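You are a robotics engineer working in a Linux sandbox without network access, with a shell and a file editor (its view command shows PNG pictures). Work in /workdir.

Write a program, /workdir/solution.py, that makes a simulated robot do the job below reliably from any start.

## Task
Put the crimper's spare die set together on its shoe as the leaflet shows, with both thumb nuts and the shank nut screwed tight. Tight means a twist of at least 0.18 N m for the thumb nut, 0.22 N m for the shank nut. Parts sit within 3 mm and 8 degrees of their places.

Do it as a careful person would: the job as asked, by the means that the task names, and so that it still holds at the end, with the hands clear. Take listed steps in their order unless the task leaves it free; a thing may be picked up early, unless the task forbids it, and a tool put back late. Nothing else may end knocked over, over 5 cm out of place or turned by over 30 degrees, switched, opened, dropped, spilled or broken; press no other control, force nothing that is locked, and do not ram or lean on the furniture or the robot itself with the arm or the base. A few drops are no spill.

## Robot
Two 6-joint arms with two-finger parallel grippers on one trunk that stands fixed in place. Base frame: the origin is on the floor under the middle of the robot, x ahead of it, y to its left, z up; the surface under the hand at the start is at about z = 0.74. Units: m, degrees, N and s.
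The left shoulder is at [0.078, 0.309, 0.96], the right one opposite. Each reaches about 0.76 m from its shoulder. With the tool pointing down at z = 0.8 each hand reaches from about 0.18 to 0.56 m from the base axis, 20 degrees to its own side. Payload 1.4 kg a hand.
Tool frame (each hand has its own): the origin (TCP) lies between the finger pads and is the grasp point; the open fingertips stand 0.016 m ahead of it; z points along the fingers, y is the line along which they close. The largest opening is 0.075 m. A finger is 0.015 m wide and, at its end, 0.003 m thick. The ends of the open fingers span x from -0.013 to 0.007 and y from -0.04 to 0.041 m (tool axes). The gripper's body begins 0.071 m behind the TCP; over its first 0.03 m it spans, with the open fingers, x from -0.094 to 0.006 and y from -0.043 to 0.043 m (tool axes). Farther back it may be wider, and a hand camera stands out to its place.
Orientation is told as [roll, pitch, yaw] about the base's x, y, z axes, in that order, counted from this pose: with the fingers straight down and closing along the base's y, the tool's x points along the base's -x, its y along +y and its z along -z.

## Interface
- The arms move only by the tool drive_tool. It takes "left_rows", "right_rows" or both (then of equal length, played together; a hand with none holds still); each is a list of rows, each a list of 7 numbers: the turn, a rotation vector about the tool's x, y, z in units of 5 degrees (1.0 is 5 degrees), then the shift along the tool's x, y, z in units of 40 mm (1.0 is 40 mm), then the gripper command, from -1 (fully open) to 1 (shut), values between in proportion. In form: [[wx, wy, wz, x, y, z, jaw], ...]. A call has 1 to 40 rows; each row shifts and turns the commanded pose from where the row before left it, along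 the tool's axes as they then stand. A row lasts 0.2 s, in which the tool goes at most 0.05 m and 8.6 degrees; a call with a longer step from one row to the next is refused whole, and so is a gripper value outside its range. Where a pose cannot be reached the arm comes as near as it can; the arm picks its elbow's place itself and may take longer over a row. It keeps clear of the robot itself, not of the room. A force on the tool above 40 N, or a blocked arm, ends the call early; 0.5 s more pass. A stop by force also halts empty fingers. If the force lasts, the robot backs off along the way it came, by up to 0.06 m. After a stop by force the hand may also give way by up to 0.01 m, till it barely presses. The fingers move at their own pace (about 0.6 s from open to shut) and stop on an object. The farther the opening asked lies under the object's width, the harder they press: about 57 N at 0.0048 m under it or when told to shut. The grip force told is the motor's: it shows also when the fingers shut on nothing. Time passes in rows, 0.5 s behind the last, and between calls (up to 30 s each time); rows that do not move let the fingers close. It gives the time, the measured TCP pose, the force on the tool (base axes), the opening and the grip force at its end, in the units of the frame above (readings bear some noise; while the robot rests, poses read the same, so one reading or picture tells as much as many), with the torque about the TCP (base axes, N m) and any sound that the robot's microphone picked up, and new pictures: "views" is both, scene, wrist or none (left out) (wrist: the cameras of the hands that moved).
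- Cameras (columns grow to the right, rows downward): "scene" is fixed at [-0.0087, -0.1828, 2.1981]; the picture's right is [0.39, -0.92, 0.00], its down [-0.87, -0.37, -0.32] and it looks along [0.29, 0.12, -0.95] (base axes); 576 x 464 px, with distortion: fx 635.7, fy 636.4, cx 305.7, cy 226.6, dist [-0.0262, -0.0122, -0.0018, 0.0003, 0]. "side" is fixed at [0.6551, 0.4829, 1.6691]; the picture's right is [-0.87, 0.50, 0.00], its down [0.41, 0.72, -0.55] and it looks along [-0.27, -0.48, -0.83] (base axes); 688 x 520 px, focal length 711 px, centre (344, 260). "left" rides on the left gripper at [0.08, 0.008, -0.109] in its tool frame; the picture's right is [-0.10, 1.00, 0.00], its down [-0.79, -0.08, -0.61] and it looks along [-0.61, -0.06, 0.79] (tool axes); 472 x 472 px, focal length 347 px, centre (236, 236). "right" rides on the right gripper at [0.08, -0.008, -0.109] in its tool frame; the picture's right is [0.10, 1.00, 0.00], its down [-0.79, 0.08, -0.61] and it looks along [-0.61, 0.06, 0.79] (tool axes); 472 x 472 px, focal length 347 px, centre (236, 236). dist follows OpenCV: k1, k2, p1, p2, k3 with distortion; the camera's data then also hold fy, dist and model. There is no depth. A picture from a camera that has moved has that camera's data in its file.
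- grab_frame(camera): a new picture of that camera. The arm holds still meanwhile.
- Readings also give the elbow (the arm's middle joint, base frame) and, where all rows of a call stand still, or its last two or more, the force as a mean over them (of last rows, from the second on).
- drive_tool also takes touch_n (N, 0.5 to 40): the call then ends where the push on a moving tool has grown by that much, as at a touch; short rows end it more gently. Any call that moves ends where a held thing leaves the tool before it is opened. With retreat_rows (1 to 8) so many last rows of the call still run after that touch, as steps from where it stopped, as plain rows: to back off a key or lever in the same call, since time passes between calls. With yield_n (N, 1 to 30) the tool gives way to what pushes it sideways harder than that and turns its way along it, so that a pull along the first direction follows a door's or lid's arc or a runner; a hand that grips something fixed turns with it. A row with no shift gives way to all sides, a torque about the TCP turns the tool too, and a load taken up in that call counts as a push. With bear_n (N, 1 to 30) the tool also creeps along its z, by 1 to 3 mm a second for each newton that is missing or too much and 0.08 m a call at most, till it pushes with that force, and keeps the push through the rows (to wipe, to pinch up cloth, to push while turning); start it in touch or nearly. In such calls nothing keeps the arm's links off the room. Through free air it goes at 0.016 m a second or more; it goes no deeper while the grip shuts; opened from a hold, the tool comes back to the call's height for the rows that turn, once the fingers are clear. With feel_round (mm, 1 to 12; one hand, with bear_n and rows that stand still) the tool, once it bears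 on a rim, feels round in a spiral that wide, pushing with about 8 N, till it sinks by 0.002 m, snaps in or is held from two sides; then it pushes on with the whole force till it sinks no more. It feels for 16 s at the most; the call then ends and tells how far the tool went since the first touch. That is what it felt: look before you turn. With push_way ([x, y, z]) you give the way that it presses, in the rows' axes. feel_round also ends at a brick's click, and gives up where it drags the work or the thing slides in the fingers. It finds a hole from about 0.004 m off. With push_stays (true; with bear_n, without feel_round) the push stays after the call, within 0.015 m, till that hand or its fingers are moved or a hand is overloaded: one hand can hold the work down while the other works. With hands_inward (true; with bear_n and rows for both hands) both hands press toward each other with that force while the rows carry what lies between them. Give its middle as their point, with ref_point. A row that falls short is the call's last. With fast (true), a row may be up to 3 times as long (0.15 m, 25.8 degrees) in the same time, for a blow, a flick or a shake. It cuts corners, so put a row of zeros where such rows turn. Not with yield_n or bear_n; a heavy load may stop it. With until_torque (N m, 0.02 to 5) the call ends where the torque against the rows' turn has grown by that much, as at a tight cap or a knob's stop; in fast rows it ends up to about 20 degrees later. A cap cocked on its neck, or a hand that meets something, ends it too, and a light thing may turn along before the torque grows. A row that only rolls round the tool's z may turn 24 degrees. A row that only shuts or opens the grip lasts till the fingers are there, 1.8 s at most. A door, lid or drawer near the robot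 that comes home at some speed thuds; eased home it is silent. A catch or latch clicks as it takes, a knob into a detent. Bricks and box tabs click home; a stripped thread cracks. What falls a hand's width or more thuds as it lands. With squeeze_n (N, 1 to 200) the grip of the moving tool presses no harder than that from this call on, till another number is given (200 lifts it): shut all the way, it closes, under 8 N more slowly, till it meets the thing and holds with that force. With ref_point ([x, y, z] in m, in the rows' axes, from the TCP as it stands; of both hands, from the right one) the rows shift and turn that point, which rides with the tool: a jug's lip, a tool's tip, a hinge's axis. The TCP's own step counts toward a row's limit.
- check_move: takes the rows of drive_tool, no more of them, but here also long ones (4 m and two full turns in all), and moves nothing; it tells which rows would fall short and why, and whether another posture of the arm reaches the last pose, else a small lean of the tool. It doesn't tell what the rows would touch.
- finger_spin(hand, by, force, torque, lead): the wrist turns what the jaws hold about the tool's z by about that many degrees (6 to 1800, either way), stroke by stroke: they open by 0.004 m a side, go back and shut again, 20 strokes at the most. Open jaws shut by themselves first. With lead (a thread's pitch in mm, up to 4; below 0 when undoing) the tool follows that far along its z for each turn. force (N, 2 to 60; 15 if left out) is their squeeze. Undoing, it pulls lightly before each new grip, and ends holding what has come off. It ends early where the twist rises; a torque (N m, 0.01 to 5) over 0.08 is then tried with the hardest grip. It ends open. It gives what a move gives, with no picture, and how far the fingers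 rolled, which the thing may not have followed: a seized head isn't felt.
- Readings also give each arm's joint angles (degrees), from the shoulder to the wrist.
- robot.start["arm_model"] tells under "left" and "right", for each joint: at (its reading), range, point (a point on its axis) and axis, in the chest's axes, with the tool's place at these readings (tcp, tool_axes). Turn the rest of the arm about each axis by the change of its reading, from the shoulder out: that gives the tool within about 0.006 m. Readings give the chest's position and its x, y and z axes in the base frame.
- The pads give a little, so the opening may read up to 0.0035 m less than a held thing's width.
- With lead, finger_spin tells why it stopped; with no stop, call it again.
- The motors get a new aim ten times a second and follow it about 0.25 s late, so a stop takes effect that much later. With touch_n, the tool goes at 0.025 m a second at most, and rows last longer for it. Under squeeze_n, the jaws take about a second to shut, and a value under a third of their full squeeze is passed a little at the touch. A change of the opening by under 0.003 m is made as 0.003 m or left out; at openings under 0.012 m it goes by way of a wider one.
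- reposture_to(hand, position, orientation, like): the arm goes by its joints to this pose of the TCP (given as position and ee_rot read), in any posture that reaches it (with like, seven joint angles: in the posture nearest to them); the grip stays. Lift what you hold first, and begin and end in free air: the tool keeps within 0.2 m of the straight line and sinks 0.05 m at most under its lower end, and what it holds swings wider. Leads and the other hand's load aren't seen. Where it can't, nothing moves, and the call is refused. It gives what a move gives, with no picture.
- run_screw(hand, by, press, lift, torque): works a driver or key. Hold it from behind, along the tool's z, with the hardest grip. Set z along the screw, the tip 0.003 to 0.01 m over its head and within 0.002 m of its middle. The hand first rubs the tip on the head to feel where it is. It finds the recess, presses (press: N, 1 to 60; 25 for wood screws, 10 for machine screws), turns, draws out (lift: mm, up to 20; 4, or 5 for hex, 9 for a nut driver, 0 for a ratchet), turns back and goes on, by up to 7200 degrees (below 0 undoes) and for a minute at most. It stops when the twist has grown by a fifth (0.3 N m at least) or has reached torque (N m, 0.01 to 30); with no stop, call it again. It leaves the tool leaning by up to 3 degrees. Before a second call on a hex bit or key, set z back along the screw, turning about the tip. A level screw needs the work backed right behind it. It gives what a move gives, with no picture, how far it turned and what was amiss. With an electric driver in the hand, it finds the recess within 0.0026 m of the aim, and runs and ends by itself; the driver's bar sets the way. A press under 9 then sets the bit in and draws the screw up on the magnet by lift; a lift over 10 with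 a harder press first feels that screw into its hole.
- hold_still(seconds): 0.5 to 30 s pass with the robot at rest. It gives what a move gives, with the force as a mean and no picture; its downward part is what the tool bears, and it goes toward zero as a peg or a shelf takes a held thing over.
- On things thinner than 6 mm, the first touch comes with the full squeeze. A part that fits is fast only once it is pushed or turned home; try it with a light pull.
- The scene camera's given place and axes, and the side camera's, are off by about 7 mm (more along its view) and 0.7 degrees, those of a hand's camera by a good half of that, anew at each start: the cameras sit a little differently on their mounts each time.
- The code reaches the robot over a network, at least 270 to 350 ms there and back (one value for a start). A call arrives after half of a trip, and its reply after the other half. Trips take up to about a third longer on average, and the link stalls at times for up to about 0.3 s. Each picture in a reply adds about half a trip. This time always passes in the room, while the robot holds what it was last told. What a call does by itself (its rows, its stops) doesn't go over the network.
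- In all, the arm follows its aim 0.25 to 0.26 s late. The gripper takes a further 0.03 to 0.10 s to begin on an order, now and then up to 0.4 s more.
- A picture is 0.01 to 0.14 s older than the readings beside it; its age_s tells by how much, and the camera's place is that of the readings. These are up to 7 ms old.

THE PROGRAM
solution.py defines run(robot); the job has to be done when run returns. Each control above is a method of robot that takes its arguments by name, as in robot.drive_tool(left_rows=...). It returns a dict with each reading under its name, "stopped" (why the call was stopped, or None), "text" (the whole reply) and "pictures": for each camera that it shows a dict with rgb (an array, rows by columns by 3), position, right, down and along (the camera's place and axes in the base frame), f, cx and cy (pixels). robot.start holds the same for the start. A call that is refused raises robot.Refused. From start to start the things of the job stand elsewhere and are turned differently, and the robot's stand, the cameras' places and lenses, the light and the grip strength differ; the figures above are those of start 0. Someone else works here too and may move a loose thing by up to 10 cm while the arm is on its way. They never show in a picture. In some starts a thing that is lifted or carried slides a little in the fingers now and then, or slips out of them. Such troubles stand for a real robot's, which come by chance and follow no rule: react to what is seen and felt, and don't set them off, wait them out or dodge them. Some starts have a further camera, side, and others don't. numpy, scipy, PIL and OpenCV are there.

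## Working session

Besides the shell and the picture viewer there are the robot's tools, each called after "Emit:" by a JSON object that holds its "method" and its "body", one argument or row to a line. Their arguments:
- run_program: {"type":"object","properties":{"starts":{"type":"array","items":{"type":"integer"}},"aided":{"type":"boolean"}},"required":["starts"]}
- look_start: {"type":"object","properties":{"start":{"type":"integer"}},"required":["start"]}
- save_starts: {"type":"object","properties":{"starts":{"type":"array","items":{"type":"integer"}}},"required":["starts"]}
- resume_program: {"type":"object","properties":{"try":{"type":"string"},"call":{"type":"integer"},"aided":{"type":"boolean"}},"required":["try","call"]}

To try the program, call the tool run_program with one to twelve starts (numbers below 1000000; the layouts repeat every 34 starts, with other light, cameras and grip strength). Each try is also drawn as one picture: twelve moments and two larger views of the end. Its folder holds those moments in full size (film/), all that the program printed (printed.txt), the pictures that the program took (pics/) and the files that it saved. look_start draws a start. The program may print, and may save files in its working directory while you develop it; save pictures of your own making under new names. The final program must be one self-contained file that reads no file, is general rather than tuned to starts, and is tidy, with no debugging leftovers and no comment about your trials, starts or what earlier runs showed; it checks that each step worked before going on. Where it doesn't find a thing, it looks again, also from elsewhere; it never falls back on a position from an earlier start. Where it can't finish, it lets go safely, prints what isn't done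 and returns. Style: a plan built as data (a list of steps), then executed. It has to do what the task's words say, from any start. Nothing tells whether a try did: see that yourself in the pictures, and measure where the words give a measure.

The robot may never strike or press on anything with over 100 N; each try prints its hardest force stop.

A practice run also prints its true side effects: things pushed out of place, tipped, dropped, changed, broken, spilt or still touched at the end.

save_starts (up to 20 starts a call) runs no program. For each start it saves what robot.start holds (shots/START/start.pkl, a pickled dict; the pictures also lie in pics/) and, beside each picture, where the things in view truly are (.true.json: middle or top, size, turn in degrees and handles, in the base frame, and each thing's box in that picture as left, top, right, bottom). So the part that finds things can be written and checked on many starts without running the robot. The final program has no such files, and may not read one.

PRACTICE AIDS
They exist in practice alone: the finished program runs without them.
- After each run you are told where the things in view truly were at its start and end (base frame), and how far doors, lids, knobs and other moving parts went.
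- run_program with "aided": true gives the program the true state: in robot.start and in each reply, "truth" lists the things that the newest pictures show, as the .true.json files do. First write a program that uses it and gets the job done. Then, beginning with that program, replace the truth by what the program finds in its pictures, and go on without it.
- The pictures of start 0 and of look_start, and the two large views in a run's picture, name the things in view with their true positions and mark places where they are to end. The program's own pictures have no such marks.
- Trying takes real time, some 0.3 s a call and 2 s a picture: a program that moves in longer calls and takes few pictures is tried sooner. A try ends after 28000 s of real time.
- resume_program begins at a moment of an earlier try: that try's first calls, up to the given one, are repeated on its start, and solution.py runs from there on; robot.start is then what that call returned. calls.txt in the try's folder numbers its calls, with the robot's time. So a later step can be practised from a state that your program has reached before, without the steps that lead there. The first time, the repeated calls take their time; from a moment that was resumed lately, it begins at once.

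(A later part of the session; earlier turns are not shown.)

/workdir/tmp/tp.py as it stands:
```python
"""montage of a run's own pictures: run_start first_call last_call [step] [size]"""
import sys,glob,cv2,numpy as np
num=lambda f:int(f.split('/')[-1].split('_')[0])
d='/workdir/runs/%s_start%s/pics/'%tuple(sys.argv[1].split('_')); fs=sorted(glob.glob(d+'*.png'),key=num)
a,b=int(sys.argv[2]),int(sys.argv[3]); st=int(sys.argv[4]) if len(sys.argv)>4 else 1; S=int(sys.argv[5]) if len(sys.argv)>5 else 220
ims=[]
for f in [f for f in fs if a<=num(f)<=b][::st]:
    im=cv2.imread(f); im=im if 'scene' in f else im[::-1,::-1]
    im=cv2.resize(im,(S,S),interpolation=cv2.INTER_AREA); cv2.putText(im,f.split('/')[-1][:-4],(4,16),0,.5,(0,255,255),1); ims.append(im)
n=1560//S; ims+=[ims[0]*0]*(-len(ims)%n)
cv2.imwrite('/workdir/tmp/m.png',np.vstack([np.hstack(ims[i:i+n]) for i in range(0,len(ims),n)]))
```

View /workdir/tmp/m.png

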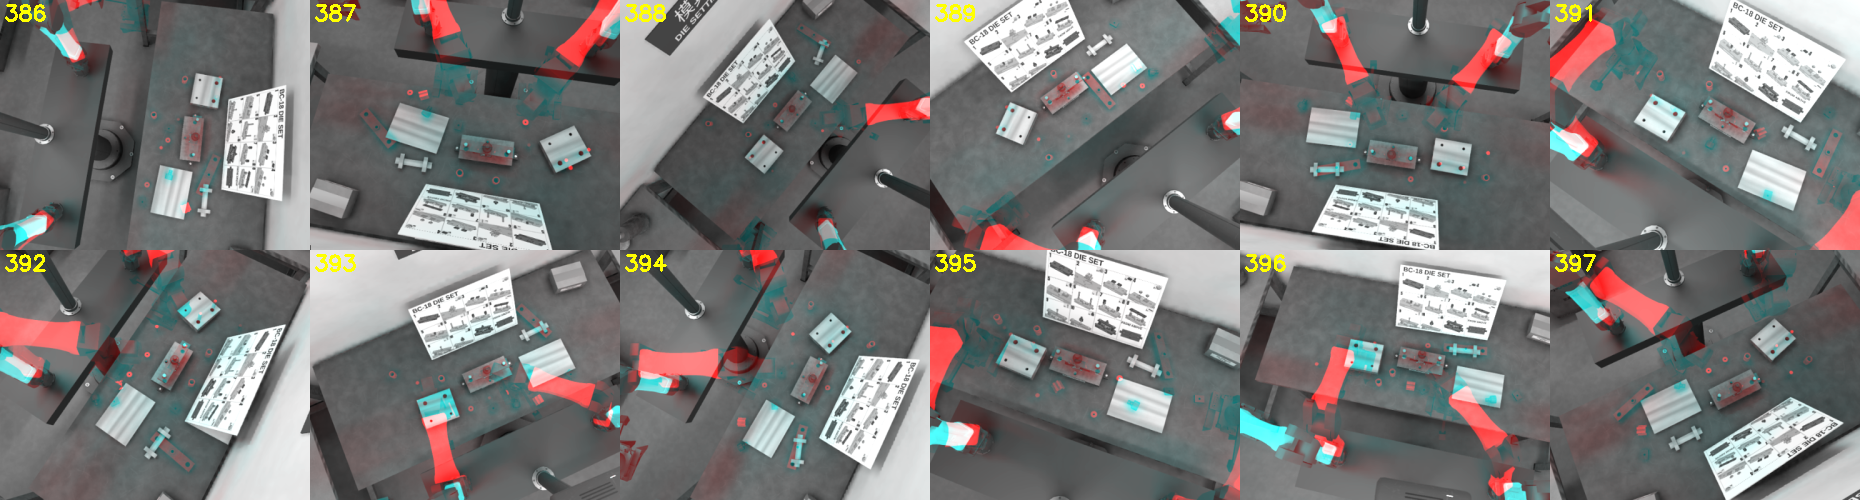

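Emit:
{"method": "run_program", "body": {
  "starts": [466,467,468,469,470,471,472,473,474,475,486,488]
}}

```text
start 466: the program ran to its end; ended at 1844 s after 889 calls; force stops 0; side effects: none; picture: runs/051_start466/film.png
truly, at the start (base frame, m): die block middle [0.45, -0.444, 0.759], turned 92.0 degrees; die clamp middle [0.37, -0.158, 0.745], turned 76.0 degrees; guide pillar middle [0.409, 0.195, 0.794], turned -99.0 degrees; die spring middle [0.629, 0.268, 0.762], turned -150.0 degrees; die clamp middle [0.352, -0.543, 0.745], turned 40.0 degrees; guide pillar middle [0.395, 0.106, 0.794], turned -99.0 degrees; die spring middle [0.328, -0.004, 0.762], turned 98.0 degrees; strip stop pin middle [0.328, -0.131, 0.753], turned 104.0 degrees; punch plate middle [0.621, -0.41, 0.762], turned -28.0 degrees; curling punch middle [0.526, 0.202, 0.763], turned 17.0 degrees; thumb nut middle [0.574, -0.166, 0.747], turned 138.0 degrees; thumb nut middle [0.321, -0.072, 0.747], turned -30.0 degrees; shank nut middle [0.303, -0.331, 0.757], turned -157.0 degrees; pin holder middle [0.362, 0.157, 0.754], turned -99.0 degrees; die parts board middle [0.422, -0.345, 0.744], turned -90.0 degrees; plate rest middle [0.577, -0.36, 0.747], turned -93.0 degrees
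truly, at the end (base frame, m): die block middle [0.487, -0.08, 0.769], turned 90.0 degrees; die clamp middle [0.488, -0.048, 0.769], turned 90.0 degrees; guide pillar middle [0.486, -0.156, 0.79], turned -124.0 degrees; die spring middle [0.486, -0.156, 0.786], turned 169.0 degrees; die clamp middle [0.487, -0.111, 0.769], turned 90.0 degrees; guide pillar middle [0.488, -0.004, 0.79], turned -124.0 degrees; die spring middle [0.488, -0.004, 0.786], turned 94.0 degrees; strip stop pin middle [0.45, -0.08, 0.764], turned 74.0 degrees; punch plate middle [0.487, -0.08, 0.819], turned 88.0 degrees; curling punch middle [0.487, -0.08, 0.815], turned -28.0 degrees; thumb nut middle [0.487, -0.049, 0.781], turned -169.0 degrees; thumb nut middle [0.487, -0.111, 0.781], turned 11.0 degrees; shank nut middle [0.487, -0.08, 0.843], turned 106.0 degrees; die parts board middle [0.422, -0.345, 0.744], turned -90.0 degrees
done: die block in its pocket
done: clamp on the left stud
done: clamp on the right stud
done: thumb nut tight on the left stud
done: thumb nut tight on the right stud
done: stop pin in the front hole
done: pillar in the left hole
done: pillar in the right hole
done: spring over the left pillar
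done: spring over the right pillar
done: punch plate on the pillars
done: punch through the boss
done: shank nut tight on the boss

start 467: the program ran to its end; ended at 2197 s after 1024 calls; force stops 0; side effects: none; picture: runs/051_start467/film.png
truly, at the start (base frame, m): die block middle [0.443, -0.228, 0.759], turned 46.0 degrees; die clamp middle [0.71, -0.247, 0.745], turned -157.0 degrees; guide pillar middle [0.502, 0.344, 0.794], turned -93.0 degrees; die spring middle [0.35, 0.285, 0.762], turned -138.0 degrees; die clamp middle [0.552, -0.439, 0.745], turned -117.0 degrees; guide pillar middle [0.497, 0.255, 0.794], turned -93.0 degrees; die spring middle [0.429, -0.077, 0.762], turned -11.0 degrees; strip stop pin middle [0.662, 0.022, 0.753], turned 40.0 degrees; punch plate middle [0.572, -0.262, 0.764], turned -96.0 degrees; curling punch middle [0.602, 0.347, 0.763], turned 141.0 degrees; thumb nut middle [0.608, 0.081, 0.747], turned -22.0 degrees; thumb nut middle [0.615, -0.108, 0.747], turned 76.0 degrees; shank nut middle [0.502, -0.323, 0.765], turned -84.0 degrees; pin holder middle [0.46, 0.302, 0.754], turned -93.0 degrees; die parts board middle [0.462, -0.242, 0.744], turned -79.0 degrees
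truly, at the end (base frame, m): die block middle [0.537, 0.021, 0.769], turned 90.0 degrees; die clamp middle [0.537, 0.051, 0.769], turned -89.0 degrees; guide pillar middle [0.536, -0.055, 0.79], turned -133.0 degrees; die spring middle [0.536, -0.056, 0.786], turned 93.0 degrees; die clamp middle [0.537, -0.011, 0.769], turned -90.0 degrees; guide pillar middle [0.538, 0.096, 0.79], turned -101.0 degrees; die spring middle [0.538, 0.096, 0.786], turned 4.0 degrees; strip stop pin middle [0.5, 0.02, 0.764], turned 72.0 degrees; punch plate middle [0.537, 0.021, 0.819], turned -92.0 degrees; curling punch middle [0.537, 0.021, 0.815], turned 116.0 degrees; thumb nut middle [0.537, 0.051, 0.781], turned -94.0 degrees; thumb nut middle [0.537, -0.011, 0.781], turned 145.0 degrees; shank nut middle [0.537, 0.021, 0.843], turned -104.0 degrees
done: die block in its pocket
done: clamp on the left stud
done: clamp on the right stud
thumb nut tight on the left stud: the left arm stopped: stopped in row 7 (left hand): the held thing left the tool; the commanded pose is now the measured one
done: thumb nut tight on the left stud
thumb nut tight on the right stud: the thumb nut is not where it was
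done: thumb nut tight on the right stud
done: stop pin in the front hole
done: pillar in the left hole
done: pillar in the right hole
done: spring over the left pillar
done: spring over the right pillar
done: punch plate on the pillars
done: punch through the boss
done: shank nut tight on the boss

start 468: the program ran to its end; ended at 2065 s after 935 calls; force stops 0; side effects: none; picture: runs/051_start468/film.png
truly, at the start (base frame, m): die block middle [0.404, 0.041, 0.751], turned 94.0 degrees; die clamp middle [0.597, 0.271, 0.745], turned 135.0 degrees; guide pillar middle [0.464, 0.409, 0.794], turned -63.0 degrees; die spring middle [0.403, 0.494, 0.762], turned 57.0 degrees; die clamp middle [0.706, -0.192, 0.745], turned 54.0 degrees; guide pillar middle [0.505, 0.328, 0.794], turned -63.0 degrees; die spring middle [0.646, 0.124, 0.762], turned 104.0 degrees; strip stop pin middle [0.573, 0.49, 0.753], turned -120.0 degrees; punch plate middle [0.565, -0.009, 0.757], turned -153.0 degrees; curling punch middle [0.417, 0.146, 0.763], turned 62.0 degrees; thumb nut middle [0.361, -0.167, 0.747], turned 131.0 degrees; thumb nut middle [0.356, -0.265, 0.747], turned -42.0 degrees; shank nut middle [0.596, 0.121, 0.757], turned 91.0 degrees; pin holder middle [0.449, 0.35, 0.754], turned -63.0 degrees; die parts board middle [0.497, -0.13, 0.744], turned -84.0 degrees; plate rest middle [0.617, -0.145, 0.747], turned -90.0 degrees
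truly, at the end (base frame, m): die block middle [0.537, 0.12, 0.769], turned 90.0 degrees; die clamp middle [0.537, 0.152, 0.769], turned 90.0 degrees; guide pillar middle [0.536, 0.044, 0.79], turned -113.0 degrees; die spring middle [0.536, 0.044, 0.786], turned -34.0 degrees; die clamp middle [0.537, 0.089, 0.769], turned 90.0 degrees; guide pillar middle [0.538, 0.196, 0.79], turned -91.0 degrees; die spring middle [0.538, 0.196, 0.786], turned 140.0 degrees; strip stop pin middle [0.501, 0.12, 0.764], turned -136.0 degrees; punch plate middle [0.537, 0.121, 0.819], turned -92.0 degrees; curling punch middle [0.537, 0.121, 0.815], turned 73.0 degrees; thumb nut middle [0.537, 0.151, 0.781], turned 98.0 degrees; thumb nut middle [0.537, 0.089, 0.781], turned -59.0 degrees; shank nut middle [0.537, 0.121, 0.843], turned 171.0 degrees
done: die block in its pocket
done: clamp on the left stud
done: clamp on the right stud
done: thumb nut tight on the left stud
done: thumb nut tight on the right stud
done: stop pin in the front hole
done: pillar in the left hole
done: pillar in the right hole
done: spring over the left pillar
done: spring over the right pillar
done: punch plate on the pillars
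done: punch through the boss
done: shank nut tight on the boss

start 469: the program ran to its end; ended at 1954 s after 953 calls; force stops 0; side effects: none; picture: runs/051_start469/film.png
truly, at the start (base frame, m): die block middle [0.324, -0.391, 0.757], turned -77.0 degrees; die clamp middle [0.562, -0.506, 0.745], turned 75.0 degrees; guide pillar middle [0.51, 0.272, 0.794], turned -111.0 degrees; die spring middle [0.587, 0.038, 0.762], turned 68.0 degrees; die clamp middle [0.383, -0.23, 0.753], turned 113.0 degrees; guide pillar middle [0.479, 0.187, 0.794], turned -111.0 degrees; die spring middle [0.329, -0.022, 0.762], turned -95.0 degrees; strip stop pin middle [0.416, 0.076, 0.753], turned 73.0 degrees; punch plate middle [0.632, -0.342, 0.761], turned -40.0 degrees; curling punch middle [0.684, 0.348, 0.763], turned -121.0 degrees; thumb nut middle [0.358, 0.043, 0.747], turned 15.0 degrees; thumb nut middle [0.333, -0.111, 0.747], turned -6.0 degrees; shank nut middle [0.529, -0.157, 0.757], turned -168.0 degrees; die parts board middle [0.39, -0.286, 0.744], turned -103.0 degrees; pin holder middle [0.457, 0.243, 0.754], turned -111.0 degrees; plate rest middle [0.574, -0.295, 0.747], turned -80.0 degrees
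truly, at the end (base frame, m): die block middle [0.487, -0.03, 0.769], turned -90.0 degrees; die clamp middle [0.486, -0.061, 0.769], turned -90.0 degrees; guide pillar middle [0.486, -0.106, 0.79], turned -147.0 degrees; die clamp middle [0.487, 0.001, 0.769], turned -90.0 degrees; guide pillar middle [0.488, 0.046, 0.79], turned -124.0 degrees; die spring middle [0.486, -0.106, 0.786], turned -78.0 degrees; strip stop pin middle [0.45, -0.03, 0.764], turned 90.0 degrees; punch plate middle [0.487, -0.029, 0.819], turned 88.0 degrees; curling punch middle [0.487, -0.029, 0.815], turned 157.0 degrees; thumb nut middle [0.487, 0.001, 0.781], turned -20.0 degrees; thumb nut middle [0.487, -0.061, 0.781], turned 25.0 degrees; shank nut middle [0.487, -0.029, 0.843], turned -15.0 degrees
done: die block in its pocket
done: clamp on the left stud
done: clamp on the right stud
done: thumb nut tight on the left stud
done: thumb nut tight on the right stud
done: stop pin in the front hole
done: pillar in the left hole
done: pillar in the right hole
done: spring over the left pillar
done: spring over the right pillar
done: punch plate on the pillars
done: punch through the boss
done: shank nut tight on the boss

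start 470: the program ran to its end; ended at 2011 s after 948 calls; force stops 0; side effects: none; picture: runs/051_start470/film.png
truly, at the start (base frame, m): die block middle [0.249, -0.316, 0.751], turned -73.0 degrees; die clamp middle [0.538, -0.289, 0.745], turned 57.0 degrees; guide pillar middle [0.521, 0.388, 0.794], turned -86.0 degrees; die spring middle [0.531, 0.068, 0.762], turned -175.0 degrees; die clamp middle [0.438, -0.193, 0.753], turned 18.0 degrees; guide pillar middle [0.528, 0.298, 0.794], turned -86.0 degrees; die spring middle [0.262, 0.285, 0.762], turned -31.0 degrees; strip stop pin middle [0.364, -0.01, 0.753], turned -7.0 degrees; punch plate middle [0.537, -0.066, 0.759], turned -92.0 degrees; curling punch middle [0.551, 0.221, 0.763], turned 7.0 degrees; thumb nut middle [0.313, -0.05, 0.747], turned -77.0 degrees; thumb nut middle [0.339, -0.207, 0.755], turned -10.0 degrees; shank nut middle [0.279, 0.005, 0.757], turned -3.0 degrees; die parts board middle [0.372, -0.195, 0.744], turned -90.0 degrees; pin holder middle [0.485, 0.34, 0.754], turned -86.0 degrees; plate rest middle [0.528, -0.169, 0.747], turned -97.0 degrees
truly, at the end (base frame, m): die block middle [0.437, 0.07, 0.769], turned -90.0 degrees; die clamp middle [0.436, 0.039, 0.769], turned 90.0 degrees; guide pillar middle [0.436, -0.005, 0.79], turned -79.0 degrees; die spring middle [0.438, 0.147, 0.786], turned 143.0 degrees; die clamp middle [0.436, 0.101, 0.769], turned 90.0 degrees; guide pillar middle [0.438, 0.147, 0.79], turned -101.0 degrees; die spring middle [0.436, -0.005, 0.786], turned -178.0 degrees; strip stop pin middle [0.4, 0.071, 0.764], turned -10.0 degrees; punch plate middle [0.437, 0.071, 0.819], turned -92.0 degrees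; curling punch middle [0.437, 0.071, 0.815], turned 15.0 degrees; thumb nut middle [0.437, 0.101, 0.781], turned 149.0 degrees; thumb nut middle [0.437, 0.039, 0.781], turned 121.0 degrees; shank nut middle [0.437, 0.071, 0.843], turned 159.0 degrees
done: die block in its pocket
done: clamp on the left stud
done: clamp on the right stud
thumb nut tight on the left stud: the left arm stopped: stopped in row 5 (left hand): the held thing left the tool; the commanded pose is now the measured one
done: thumb nut tight on the left stud
thumb nut tight on the right stud: the fingers have come off the thumb nut
done: thumb nut tight on the right stud
done: stop pin in the front hole
done: pillar in the left hole
done: pillar in the right hole
done: spring over the left pillar
done: spring over the right pillar
done: punch plate on the pillars
done: punch through the boss
done: shank nut tight on the boss

start 471: the program ran to its end; ended at 2245 s after 1007 calls; force stops 0; side effects: none; picture: runs/051_start471/film.png
truly, at the start (base frame, m): die block middle [0.342, -0.045, 0.751], turned -156.0 degrees; die clamp middle [0.429, -0.217, 0.753], turned -79.0 degrees; guide pillar middle [0.395, 0.278, 0.794], turned -97.0 degrees; die spring middle [0.475, 0.401, 0.762], turned -138.0 degrees; die clamp middle [0.262, -0.365, 0.745], turned -132.0 degrees; guide pillar middle [0.384, 0.189, 0.794], turned -97.0 degrees; die spring middle [0.487, 0.229, 0.762], turned 52.0 degrees; strip stop pin middle [0.625, 0.287, 0.753], turned -139.0 degrees; punch plate middle [0.276, -0.028, 0.75], turned -92.0 degrees; curling punch middle [0.338, 0.103, 0.763], turned 145.0 degrees; thumb nut middle [0.351, 0.057, 0.747], turned -9.0 degrees;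 thumb nut middle [0.535, 0.017, 0.747], turned -5.0 degrees; shank nut middle [0.272, -0.158, 0.757], turned 87.0 degrees; pin holder middle [0.35, 0.238, 0.754], turned -97.0 degrees; die parts board middle [0.372, -0.245, 0.744], turned -90.0 degrees; plate rest middle [0.517, -0.245, 0.747], turned -90.0 degrees
truly, at the end (base frame, m): die block middle [0.437, 0.02, 0.769], turned -90.0 degrees; die clamp middle [0.437, 0.052, 0.769], turned -90.0 degrees; guide pillar middle [0.437, -0.056, 0.79], turned -101.0 degrees; die spring middle [0.437, -0.055, 0.786], turned 152.0 degrees; die clamp middle [0.436, -0.011, 0.769], turned -87.0 degrees; guide pillar middle [0.438, 0.096, 0.79], turned -101.0 degrees; die spring middle [0.438, 0.096, 0.786], turned 131.0 degrees; strip stop pin middle [0.4, 0.02, 0.764], turned -157.0 degrees; punch plate middle [0.437, 0.021, 0.819], turned -91.0 degrees; curling punch middle [0.437, 0.021, 0.815], turned 142.0 degrees; thumb nut middle [0.437, 0.051, 0.781], turned -16.0 degrees; thumb nut middle [0.437, -0.011, 0.781], turned -83.0 degrees; shank nut middle [0.437, 0.021, 0.843], turned -166.0 degrees
done: die block in its pocket
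done: clamp on the left stud
done: clamp on the right stud
done: thumb nut tight on the left stud
done: thumb nut tight on the right stud
done: stop pin in the front hole
done: pillar in the left hole
done: pillar in the right hole
spring over the left pillar: the left arm stopped: stopped in row 5 (left hand): the held thing left the tool; the commanded pose is now the measured one
done: spring over the left pillar
spring over the right pillar: the left arm stopped: stopped in row 7 (left hand): the held thing left the tool; the commanded pose is now the measured one
done: spring over the right pillar
done: punch plate on the pillars
done: punch through the boss
done: shank nut tight on the boss

start 472: the program ran to its end; ended at 2684 s after 1068 calls; force stops 0; side effects: none; picture: runs/051_start472/film.png
truly, at the start (base frame, m): die block middle [0.427, 0.012, 0.751], turned -163.0 degrees; die clamp middle [0.726, -0.226, 0.745], turned 14.0 degrees; guide pillar middle [0.437, 0.29, 0.794], turned -86.0 degrees; die spring middle [0.52, 0.173, 0.762], turned -73.0 degrees; die clamp middle [0.481, -0.358, 0.752], turned 84.0 degrees; guide pillar middle [0.443, 0.2, 0.794], turned -86.0 degrees; die spring middle [0.487, 0.377, 0.762], turned -28.0 degrees; strip stop pin middle [0.631, 0.365, 0.753], turned 26.0 degrees; punch plate middle [0.605, -0.22, 0.764], turned 88.0 degrees; curling punch middle [0.335, 0.036, 0.763], turned -53.0 degrees; thumb nut middle [0.348, -0.239, 0.747], turned -145.0 degrees; thumb nut middle [0.516, -0.204, 0.755], turned 88.0 degrees; shank nut middle [0.547, -0.124, 0.756], turned -57.0 degrees; pin holder middle [0.4, 0.243, 0.754], turned -86.0 degrees; die parts board middle [0.471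, -0.249, 0.744], turned -93.0 degrees; plate rest middle [0.623, -0.264, 0.747], turned -84.0 degrees
truly, at the end (base frame, m): die block middle [0.537, 0.021, 0.769], turned -90.0 degrees; die clamp middle [0.537, 0.051, 0.769], turned 91.0 degrees; guide pillar middle [0.536, -0.056, 0.79], turned -169.0 degrees; die spring middle [0.538, 0.096, 0.786], turned -97.0 degrees; die clamp middle [0.537, -0.011, 0.769], turned -90.0 degrees; guide pillar middle [0.538, 0.096, 0.79], turned -88.0 degrees; die spring middle [0.536, -0.056, 0.786], turned -40.0 degrees; strip stop pin middle [0.5, 0.02, 0.764], turned 20.0 degrees; punch plate middle [0.537, 0.021, 0.819], turned 88.0 degrees; curling punch middle [0.537, 0.02, 0.815], turned 20.0 degrees; thumb nut middle [0.537, -0.011, 0.781], turned -166.0 degrees; thumb nut middle [0.537, 0.051, 0.781], turned 131.0 degrees; shank nut middle [0.537, 0.021, 0.843], turned -155.0 degrees
done: die block in its pocket
done: clamp on the left stud
done: clamp on the right stud
done: thumb nut tight on the left stud
thumb nut tight on the right stud: the right arm stopped: stopped in row 3 (right hand): the held thing left the tool; the commanded pose is now the measured one
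done: thumb nut tight on the right stud
done: stop pin in the front hole
done: pillar in the left hole
done: pillar in the right hole
done: spring over the left pillar
done: spring over the right pillar
done: punch plate on the pillars
done: punch through the boss
shank nut tight on the boss: the right arm does not reach
shank nut tight on the boss: the shank nut is not where it was
shank nut tight on the boss: the right arm does not reach
shank nut tight on the boss: the right arm does not reach
shank nut tight on the boss: the right arm does not reach
shank nut tight on the boss: the right arm does not reach
shank nut tight on the boss: the right arm does not reach
shank nut tight on the boss: the right arm does not reach
shank nut tight on the boss: the right arm does not reach
shank nut tight on the boss: the right arm does not reach
shank nut tight on the boss: the right arm does not reach
done: shank nut tight on the boss

start 473: the program ran to its end; ended at 2038 s after 968 calls; force stops 0; side effects: none; picture: runs/051_start473/film.png
truly, at the start (base frame, m): die block middle [0.355, -0.352, 0.751], turned -75.0 degrees; die clamp middle [0.292, -0.153, 0.745], turned -7.0 degrees; guide pillar middle [0.54, 0.378, 0.794], turned -88.0 degrees; die spring middle [0.34, 0.103, 0.762], turned -175.0 degrees; die clamp middle [0.576, 0.022, 0.745], turned -31.0 degrees; guide pillar middle [0.542, 0.288, 0.794], turned -88.0 degrees; die spring middle [0.295, 0.323, 0.762], turned -16.0 degrees; strip stop pin middle [0.355, 0.038, 0.753], turned 134.0 degrees; punch plate middle [0.512, -0.371, 0.758], turned -121.0 degrees; curling punch middle [0.709, 0.348, 0.763], turned 178.0 degrees; thumb nut middle [0.667, -0.214, 0.747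], turned -133.0 degrees; thumb nut middle [0.372, -0.195, 0.755], turned 101.0 degrees; shank nut middle [0.324, -0.083, 0.757], turned -180.0 degrees; die parts board middle [0.422, -0.195, 0.744], turned -90.0 degrees; pin holder middle [0.501, 0.332, 0.754], turned -88.0 degrees; plate rest middle [0.551, -0.247, 0.747], turned -98.0 degrees
truly, at the end (base frame, m): die block middle [0.487, 0.07, 0.769], turned 90.0 degrees; die clamp middle [0.488, 0.039, 0.769], turned -91.0 degrees; guide pillar middle [0.486, -0.005, 0.79], turned -132.0 degrees; die spring middle [0.488, 0.146, 0.786], turned 171.0 degrees; die clamp middle [0.487, 0.101, 0.769], turned -90.0 degrees; guide pillar middle [0.488, 0.147, 0.79], turned -101.0 degrees; die spring middle [0.486, -0.005, 0.786], turned 41.0 degrees; strip stop pin middle [0.45, 0.07, 0.764], turned 169.0 degrees; punch plate middle [0.487, 0.071, 0.819], turned -92.0 degrees; curling punch middle [0.487, 0.071, 0.815], turned 145.0 degrees; thumb nut middle [0.487, 0.039, 0.781], turned -67.0 degrees; thumb nut middle [0.487, 0.101, 0.781], turned 90.0 degrees; shank nut middle [0.487, 0.071, 0.843], turned 172.0 degrees
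done: die block in its pocket
done: clamp on the left stud
done: clamp on the right stud
done: thumb nut tight on the left stud
thumb nut tight on the right stud: the right arm stopped: stopped in row 5 (right hand): the held thing left the tool; the commanded pose is now the measured one
done: thumb nut tight on the right stud
done: stop pin in the front hole
done: pillar in the left hole
done: pillar in the right hole
done: spring over the left pillar
done: spring over the right pillar
done: punch plate on the pillars
done: punch through the boss
shank nut tight on the boss: the right arm stopped: stopped in row 8 (right hand): the held thing left the tool; the commanded pose is now the measured one
shank nut tight on the boss: the left arm stopped: out of reach
done: shank nut tight on the boss

start 474: the program ran to its end; ended at 1862 s after 874 calls; force stops 0; side effects: none; picture: runs/051_start474/film.png
truly, at the start (base frame, m): die block middle [0.268, -0.415, 0.756], turned 94.0 degrees; die clamp middle [0.292, -0.127, 0.745], turned 72.0 degrees; guide pillar middle [0.361, 0.285, 0.794], turned -94.0 degrees; die spring middle [0.533, 0.157, 0.762], turned -11.0 degrees; die clamp middle [0.636, -0.274, 0.745], turned -169.0 degrees; guide pillar middle [0.354, 0.195, 0.794], turned -94.0 degrees; die spring middle [0.579, 0.365, 0.762], turned -26.0 degrees; strip stop pin middle [0.398, 0.349, 0.753], turned -25.0 degrees; punch plate middle [0.509, -0.236, 0.764], turned 88.0 degrees; curling punch middle [0.281, -0.058, 0.763], turned -10.0 degrees; thumb nut middle [0.338, -0.019, 0.747], turned 172.0 degrees; thumb nut middle [0.242, -0.261, 0.747], turned 38.0 degrees; shank nut middle [0.493, -0.416, 0.757], turned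 -179.0 degrees; pin holder middle [0.317, 0.243, 0.754], turned -94.0 degrees; die parts board middle [0.358, -0.305, 0.744], turned -90.0 degrees; plate rest middle [0.534, -0.26, 0.747], turned -90.0 degrees
truly, at the end (base frame, m): die block middle [0.437, -0.03, 0.769], turned 90.0 degrees; die clamp middle [0.437, 0.002, 0.769], turned 90.0 degrees; guide pillar middle [0.436, -0.106, 0.79], turned 133.0 degrees; die spring middle [0.438, 0.046, 0.786], turned -46.0 degrees; die clamp middle [0.436, -0.062, 0.769], turned -90.0 degrees; guide pillar middle [0.438, 0.046, 0.79], turned -103.0 degrees; die spring middle [0.436, -0.106, 0.786], turned -74.0 degrees; strip stop pin middle [0.4, -0.03, 0.764], turned -41.0 degrees; punch plate middle [0.437, -0.03, 0.819], turned 88.0 degrees; curling punch middle [0.437, -0.03, 0.815], turned -10.0 degrees; thumb nut middle [0.437, 0.001, 0.781], turned -148.0 degrees; thumb nut middle [0.437, -0.061, 0.781], turned 58.0 degrees; shank nut middle [0.437, -0.03, 0.843], turned 98.0 degrees; die parts board middle [0.358, -0.305, 0.744], turned -90.0 degrees; pin holder middle [0.317, 0.243, 0.754], turned -94.0 degrees
done: die block in its pocket
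done: clamp on the left stud
done: clamp on the right stud
done: thumb nut tight on the left stud
done: thumb nut tight on the right stud
done: stop pin in the front hole
done: pillar in the left hole
done: pillar in the right hole
done: spring over the left pillar
done: spring over the right pillar
done: punch plate on the pillars
done: punch through the boss
done: shank nut tight on the boss

start 475: the program ran to its end; ended at 2415 s after 1156 calls; force stops 0; side effects: none; picture: runs/051_start475/film.png
truly, at the start (base frame, m): die block middle [0.346, -0.327, 0.751], turned -132.0 degrees; die clamp middle [0.478, -0.405, 0.751], turned 179.0 degrees; guide pillar middle [0.517, 0.316, 0.794], turned -76.0 degrees; die spring middle [0.449, 0.08, 0.762], turned -72.0 degrees; die clamp middle [0.59, -0.468, 0.745], turned -41.0 degrees; guide pillar middle [0.538, 0.229, 0.794], turned -76.0 degrees; die spring middle [0.757, 0.319, 0.762], turned 66.0 degrees; strip stop pin middle [0.403, -0.156, 0.753], turned -78.0 degrees; punch plate middle [0.591, -0.272, 0.764], turned 94.0 degrees; curling punch middle [0.613, 0.213, 0.763], turned 5.0 degrees; thumb nut middle [0.471, -0.145, 0.747], turned 160.0 degrees; thumb nut middle [0.44, 0.018, 0.747], turned -159.0 degrees; shank nut middle [0.358, -0.163, 0.757], turned 35.0 degrees; die parts board middle [0.472, -0.295, 0.744], turned -90.0 degrees; pin holder middle [0.489, 0.263, 0.754], turned -76.0 degrees; plate rest middle [0.616, -0.283, 0.747], turned -78.0 degrees
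truly, at the end (base frame, m): die block middle [0.537, -0.03, 0.769], turned -90.0 degrees; die clamp middle [0.537, 0.001, 0.769], turned -90.0 degrees; guide pillar middle [0.536, -0.106, 0.79], turned -101.0 degrees; die spring middle [0.538, 0.046, 0.786], turned -91.0 degrees; die clamp middle [0.537, -0.061, 0.769], turned 90.0 degrees; guide pillar middle [0.538, 0.046, 0.79], turned -102.0 degrees; die spring middle [0.536, -0.106, 0.786], turned 20.0 degrees; strip stop pin middle [0.5, -0.03, 0.764], turned -86.0 degrees; punch plate middle [0.537, -0.03, 0.819], turned 88.0 degrees; curling punch middle [0.537, -0.029, 0.815], turned -44.0 degrees; thumb nut middle [0.537, -0.061, 0.781], turned 145.0 degrees; thumb nut middle [0.537, 0.001, 0.781], turned 136.0 degrees; shank nut middle [0.537, -0.03, 0.843], turned -77.0 degrees
done: die block in its pocket
done: clamp on the left stud
done: clamp on the right stud
done: thumb nut tight on the left stud
done: thumb nut tight on the right stud
done: stop pin in the front hole
done: pillar in the left hole
done: pillar in the right hole
done: spring over the left pillar
done: spring over the right pillar
done: punch plate on the pillars
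done: punch through the boss
shank nut tight on the boss: the shank nut is not where it was
done: shank nut tight on the boss

start 486: the program ran to its end; ended at 2030 s after 942 calls; force stops 0; side effects: none; picture: runs/051_start486/film.png
truly, at the start (base frame, m): die block middle [0.582, -0.034, 0.751], turned -173.0 degrees; die clamp middle [0.383, -0.139, 0.745], turned 114.0 degrees; guide pillar middle [0.38, 0.259, 0.794], turned -60.0 degrees; die spring middle [0.531, 0.158, 0.762], turned -74.0 degrees; die clamp middle [0.306, -0.303, 0.745], turned -109.0 degrees; guide pillar middle [0.424, 0.18, 0.794], turned -60.0 degrees; die spring middle [0.582, 0.114, 0.762], turned 40.0 degrees; strip stop pin middle [0.608, 0.245, 0.753], turned -154.0 degrees; punch plate middle [0.61, -0.368, 0.757], turned -20.0 degrees; curling punch middle [0.577, 0.037, 0.763], turned 163.0 degrees; thumb nut middle [0.287, -0.12, 0.747], turned 116.0 degrees; thumb nut middle [0.313, -0.246, 0.747], turned 4.0 degrees; shank nut middle [0.486, -0.22, 0.765], turned 166.0 degrees; die parts board middle [0.429, -0.324, 0.744], turned -90.0 degrees; pin holder middle [0.367, 0.2, 0.754], turned -60.0 degrees; plate rest middle [0.569, -0.27, 0.747], turned -82.0 degrees
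truly, at the end (base frame, m): die block middle [0.487, -0.03, 0.769], turned -90.0 degrees; die clamp middle [0.487, 0.001, 0.769], turned 91.0 degrees; guide pillar middle [0.486, -0.106, 0.79], turned 173.0 degrees; die spring middle [0.486, -0.106, 0.786], turned -156.0 degrees; die clamp middle [0.487, -0.061, 0.769], turned -90.0 degrees; guide pillar middle [0.488, 0.046, 0.79], turned -57.0 degrees; die spring middle [0.488, 0.046, 0.786], turned 16.0 degrees; strip stop pin middle [0.45, -0.03, 0.764], turned -95.0 degrees; punch plate middle [0.487, -0.029, 0.819], turned 88.0 degrees; curling punch middle [0.487, -0.029, 0.815], turned 176.0 degrees; thumb nut middle [0.487, 0.001, 0.781], turned 83.0 degrees; thumb nut middle [0.487, -0.061, 0.781], turned -88.0 degrees; shank nut middle [0.487, -0.029, 0.843], turned 56.0 degrees
done: die block in its pocket
done: clamp on the left stud
done: clamp on the right stud
done: thumb nut tight on the left stud
done: thumb nut tight on the right stud
stop pin in the front hole: the stop pin is not where it was
stop pin in the front hole: the stop pin is not where it was
done: stop pin in the front hole
done: pillar in the left hole
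done: pillar in the right hole
done: spring over the left pillar
spring over the right pillar: the left arm stopped: stopped in row 5 (left hand): the held thing left the tool; the commanded pose is now the measured one
done: spring over the right pillar
done: punch plate on the pillars
done: punch through the boss
done: shank nut tight on the boss

start 488: the program ran to its end; ended at 2139 s after 1005 calls; force stops 0; side effects: none; picture: runs/051_start488/film.png
truly, at the start (base frame, m): die block middle [0.586, -0.236, 0.759], turned -152.0 degrees; die clamp middle [0.47, 0.105, 0.745], turned 167.0 degrees; guide pillar middle [0.67, 0.346, 0.794], turned -94.0 degrees; die spring middle [0.395, 0.156, 0.762], turned 149.0 degrees; die clamp middle [0.393, -0.235, 0.745], turned 101.0 degrees; guide pillar middle [0.663, 0.256, 0.794], turned -94.0 degrees; die spring middle [0.518, 0.344, 0.762], turned -132.0 degrees; strip stop pin middle [0.509, 0.15, 0.753], turned 122.0 degrees; punch plate middle [0.671, -0.082, 0.759], turned -109.0 degrees; curling punch middle [0.447, 0.01, 0.763], turned 177.0 degrees; thumb nut middle [0.473, 0.05, 0.747], turned -26.0 degrees; thumb nut middle [0.404, -0.159, 0.747], turned -86.0 degrees; shank nut middle [0.499, -0.103, 0.765], turned 78.0 degrees; die parts board middle [0.518, -0.177, 0.744], turned -95.0 degrees
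truly, at the end (base frame, m): die block middle [0.587, 0.07, 0.769], turned 90.0 degrees; die clamp middle [0.586, 0.102, 0.769], turned -90.0 degrees; guide pillar middle [0.586, -0.006, 0.79], turned -124.0 degrees; die spring middle [0.588, 0.146, 0.786], turned -107.0 degrees; die clamp middle [0.587, 0.039, 0.769], turned 90.0 degrees; guide pillar middle [0.588, 0.146, 0.79], turned -79.0 degrees; die spring middle [0.586, -0.006, 0.786], turned 176.0 degrees; strip stop pin middle [0.55, 0.07, 0.764], turned 123.0 degrees; punch plate middle [0.587, 0.07, 0.819], turned -92.0 degrees; curling punch middle [0.587, 0.07, 0.815], turned 173.0 degrees; thumb nut middle [0.587, 0.101, 0.781], turned -59.0 degrees; thumb nut middle [0.587, 0.039, 0.781], turned -61.0 degrees; shank nut middle [0.587, 0.07, 0.843], turned 102.0 degrees
done: die block in its pocket
clamp on the left stud: the left arm stopped: stopped in row 8 (left hand): the held thing left the tool; the commanded pose is now the measured one
done: clamp on the left stud
done: clamp on the right stud
done: thumb nut tight on the left stud
done: thumb nut tight on the right stud
done: stop pin in the front hole
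done: pillar in the left hole
done: pillar in the right hole
done: spring over the left pillar
done: spring over the right pillar
done: punch plate on the pillars
done: punch through the boss
shank nut tight on the boss: the right arm stopped: stopped in row 5 (right hand): the held thing left the tool; the commanded pose is now the measured one
done: shank nut tight on the boss
```

```bash
cd /workdir; cp solution.py tmp/solution_tidy_051.py; cp -r parts tmp/parts_051; sed -n '835,960p' runs/051_start472/calls.txt | awk '{printf "%s:%s:%s ", $1,$2,substr($4,1,4)}'; python tmp/tp.py 051_472 820 965 1 195
```

```text
835:1842.3:driv 836:1845.1:driv 837:1847.1:driv 838:1847.4:grab 839:1849.7:driv 840:1849.9:grab 841:1881.3:driv 842:1883.1:driv 843:1886.1:driv 844:1886.4:grab 845:1917.8:driv 846:1919.6:driv 847:1925.2:driv 848:1925.5:grab 849:1956.9:driv 850:1958.4:driv 851:1961.5:driv 852:1961.8:grab 853:1993.1:driv 854:1995.0:driv 855:1999.8:driv 856:2000.0:grab 857:2031.4:driv 858:2033.5:driv 859:2036.9:driv 860:2037.2:grab 861:2068.6:driv 862:2070.4:driv 863:2075.4:driv 864:2081.9:driv 865:2083.9:driv 866:2084.2:grab 867:2115.6:driv 868:2117.4:driv 869:2123.9:driv 870:2129.8:driv 871:2130.1:grab 872:2161.5:driv 873:2163.0:driv 874:2167.9:driv 875:2168.2:grab 876:2199.6:driv 877:2201.4:driv 878:2204.7:driv 879:2204.9:grab 880:2241.1:driv 881:2249.6:driv 882:2249.9:grab 883:2252.2:driv 884:2252.5:grab 885:2254.5:driv 886:2255.7:driv 887:2256.0:grab 888:2257.8:driv 889:2259.0:driv 890:2260.4:driv 891:2261.6:driv 892:2262.8:driv 893:2264.8:driv 894:2266.6:driv 895:2266.9:grab 896:2270.7:driv 897:2271.0:grab 898:2273.0:driv 899:2273.3:grab 900:2275.2:driv 901:2276.4:driv 902:2276.7:grab 903:2278.8:driv 904:2280.6:driv 905:2282.4:driv 906:2282.7:grab 907:2286.9:driv 908:2288.8:driv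 909:2289.1:grab 910:2325.8:driv 911:2331.3:driv 912:2331.6:grab 913:2333.3:driv 914:2333.6:grab 915:2335.1:driv 916:2336.3:driv 917:2336.6:grab 918:2338.1:driv 919:2339.6:driv 920:2340.8:driv 921:2342.8:driv 922:2344.6:driv 923:2344.9:grab 924:2348.2:driv 925:2348.5:grab 926:2350.4:driv 927:2350.7:grab 928:2352.3:driv 929:2353.5:driv 930:2353.8:grab 931:2355.7:driv 932:2357.5:driv 933:2359.3:driv 934:2359.6:grab 935:2361.9:driv 936:2363.7:driv 937:2364.0:grab 938:2400.1:driv 939:2406.1:driv 940:2406.4:grab 941:2408.1:driv 942:2408.3:grab 943:2409.9:driv 944:2411.1:driv 945:2411.4:grab 946:2413.1:driv 947:2415.1:driv 948:2416.9:driv 949:2417.2:grab 950:2422.3:driv 951:2422.6:grab 952:2424.5:driv 953:2424.8:grab 954:2426.5:driv 955:2427.8:driv 956:2428.1:grab 957:2430.1:driv 958:2431.5:driv 959:2433.3:driv 960:2435.1:driv 
```

View /workdir/tmp/m.png

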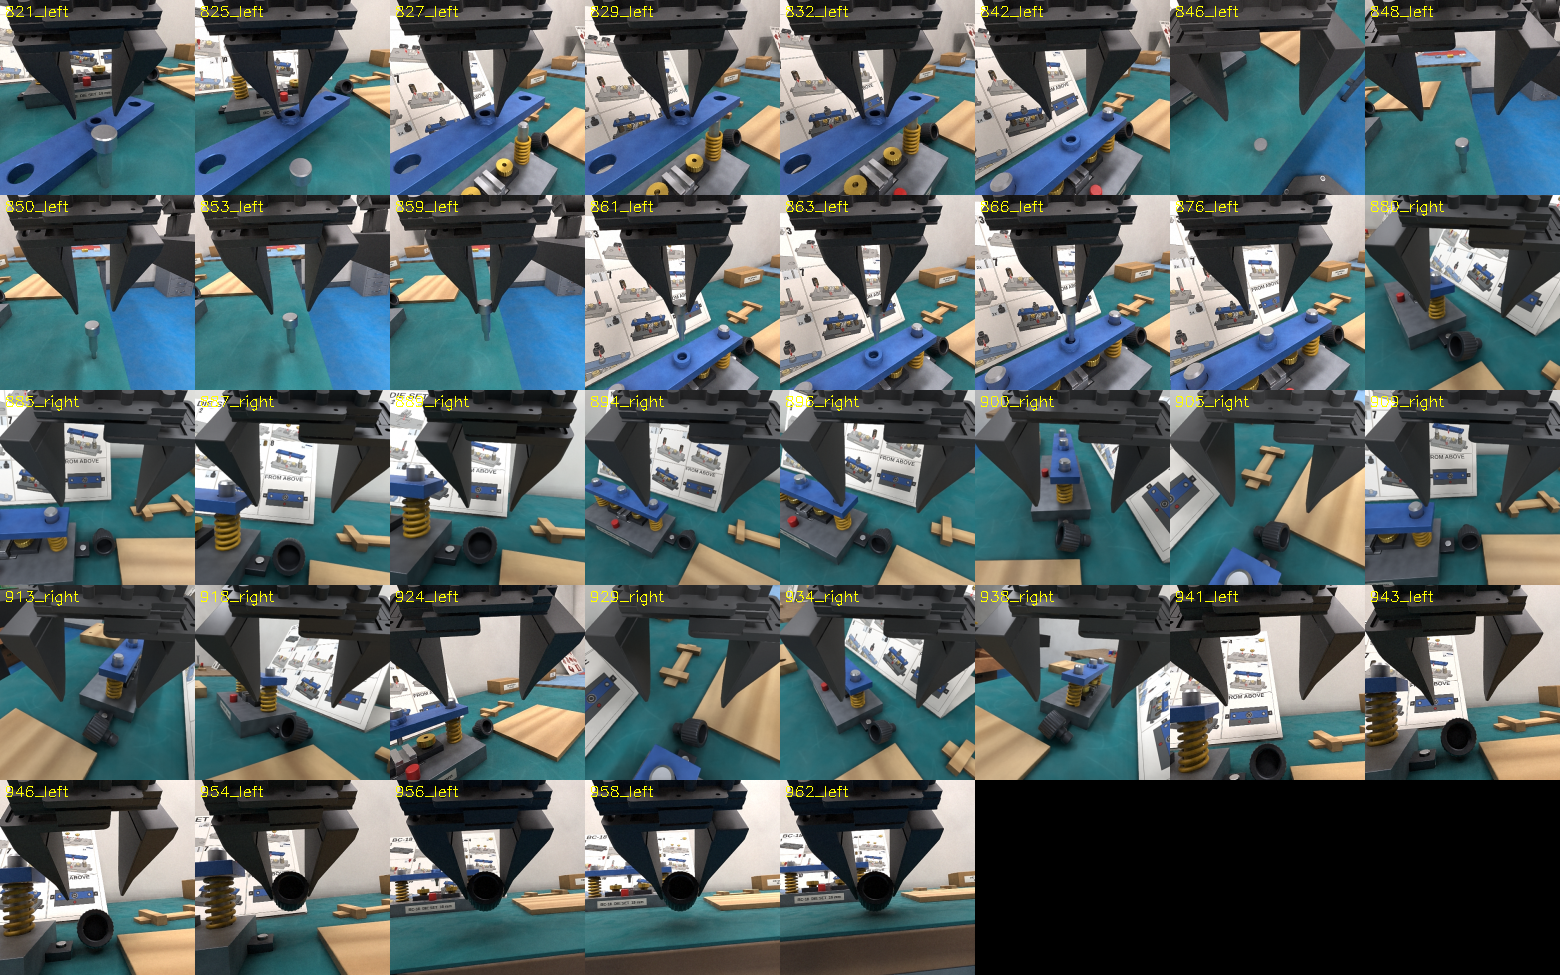

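```bash
cd /workdir && grep -c "does not reach" runs/0[3-5]*/printed.txt | grep -v ":0"; for f in runs/04[4-9]*/dev.txt; do grep -B1 "does not reach" $f | cut -c1-150 | sed "s|^|$(basename $(dirname $f)) |"; done | head -50; cat src/harness.py
```

```text
runs/032_start26/printed.txt:1
runs/040_start218/printed.txt:1
runs/044_start355/printed.txt:1
runs/049_start413/printed.txt:1
runs/049_start416/printed.txt:1
runs/051_start472/printed.txt:10
044_start355 [130] place direct cost 8.1 drop 8 width 27.2 slid [-0.7 -0.1 -0.7 -0.1  0.3 -0.1]; 
044_start355 [132] clamp on the left stud: the left arm does not reach
049_start413 [389] t=1247 PICK thumb nut right direct tilt 56 cost 9.7 opening 42.6; 
049_start413 [399] thumb nut tight on the left stud: the right arm does not reach
049_start416 [876] t=2193 PICK punch plate right direct tilt -12 cost 6.7 opening 38.4; 
049_start416 [876] punch plate on the pillars: the right arm does not reach
import sys, pickle, json, glob, time
sys.path.insert(0,'/workdir/src')
import core, runs, show
from core import *
core.dev=core.dev_find=lambda *a,**k:None
NAMES={'die block':'die block','die clamp':'clamp','guide pillar':'pillar','die spring':'spring','strip stop pin':'stop pin','punch plate':'punch plate','curling punch':'punch','thumb nut':'thumb nut','shank nut':'shank nut','pin holder':'holder','die parts board':'board','plate rest':'rest','box of die springs':'carton','leaflet':'leaflet'}
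class R: pass
_starts={}
def start(i):
    i%=34
    if i not in _starts: _starts[i]=pickle.load(open(f'/workdir/shots/{i}/start.pkl','rb'))
    return _starts[i]
def truth(i):
    out=[]
    for f in sorted(glob.glob(f'/workdir/shots/{i%34}/pics/*.true.json')):
        for t in json.load(open(f))['things']:
            if t['name'] in NAMES and not any(o['name']==NAMES[t['name']] and length(np.subtract(o['centre'],t['centre']))<0.003 for o in out):
                out.append(dict(t,name=NAMES[t['name']]))
    return out
def world(i,s=None,keep=lambda name:True):
    r=R(); r.start=start(i); w=World(r)
    if s is None: return w
    for t,(name,known,T,sup) in zip(w.things,s['things']):
        if known and keep(name): w.put(t,T,spread(.3,.1))
    w.filter.attach(w.scene,None,s['camera'],spread(.3,.05))
    return w
RUNS19=[1,4,5,6,8,13,21,22,27,29,31,33]
KINDS={k.name:k for k in FIXTURES+PARTS}
_al={}
def aligned(i,run='019'):
    """truth moved into the run's own frame (rigid fit on board, holder)"""
    if (i,run) not in _al:
        S=runs.load('%s_%d'%(run,i)); s=S[max(S)]; tr=truth(i); A=[];B=[]
        for name,known,T,sup in s['things']:
            ts=[t for t in tr if t['name']==name]
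            if known and ts and name in('board','holder','rest'): A.append(ts[0]['centre'][:2]); B.append(T[:2,3])
        A,B=np.array(A),np.array(B); a,b=A-A.mean(0),B-B.mean(0)
        th=np.arctan2((a[:,0]*b[:,1]-a[:,1]*b[:,0]).sum(),(a*b).sum()+1e-9); Rm=rotation(Z*th)[:2,:2]
        _al[i,run]=[dict(t,centre=[*(Rm@(t['centre'][:2]-A.mean(0))+B.mean(0)),t['centre'][2]]) for t in tr]
    return _al[i,run]
_W={}
def layout(i):
    """the world of a layout as a survey found it (tmp/worlds.pkl)"""
    if not _W: _W.update(pickle.load(open('/workdir/tmp/worlds.pkl','rb')))
    r=R(); r.start=start(i); f=Fitter(r); w=f.world; f.margin=20
    for t,(name,known,T) in zip(w.things,_W[i%34]):
        if known: w.put(t,T,spread(.3,.1))
    return f,w
```

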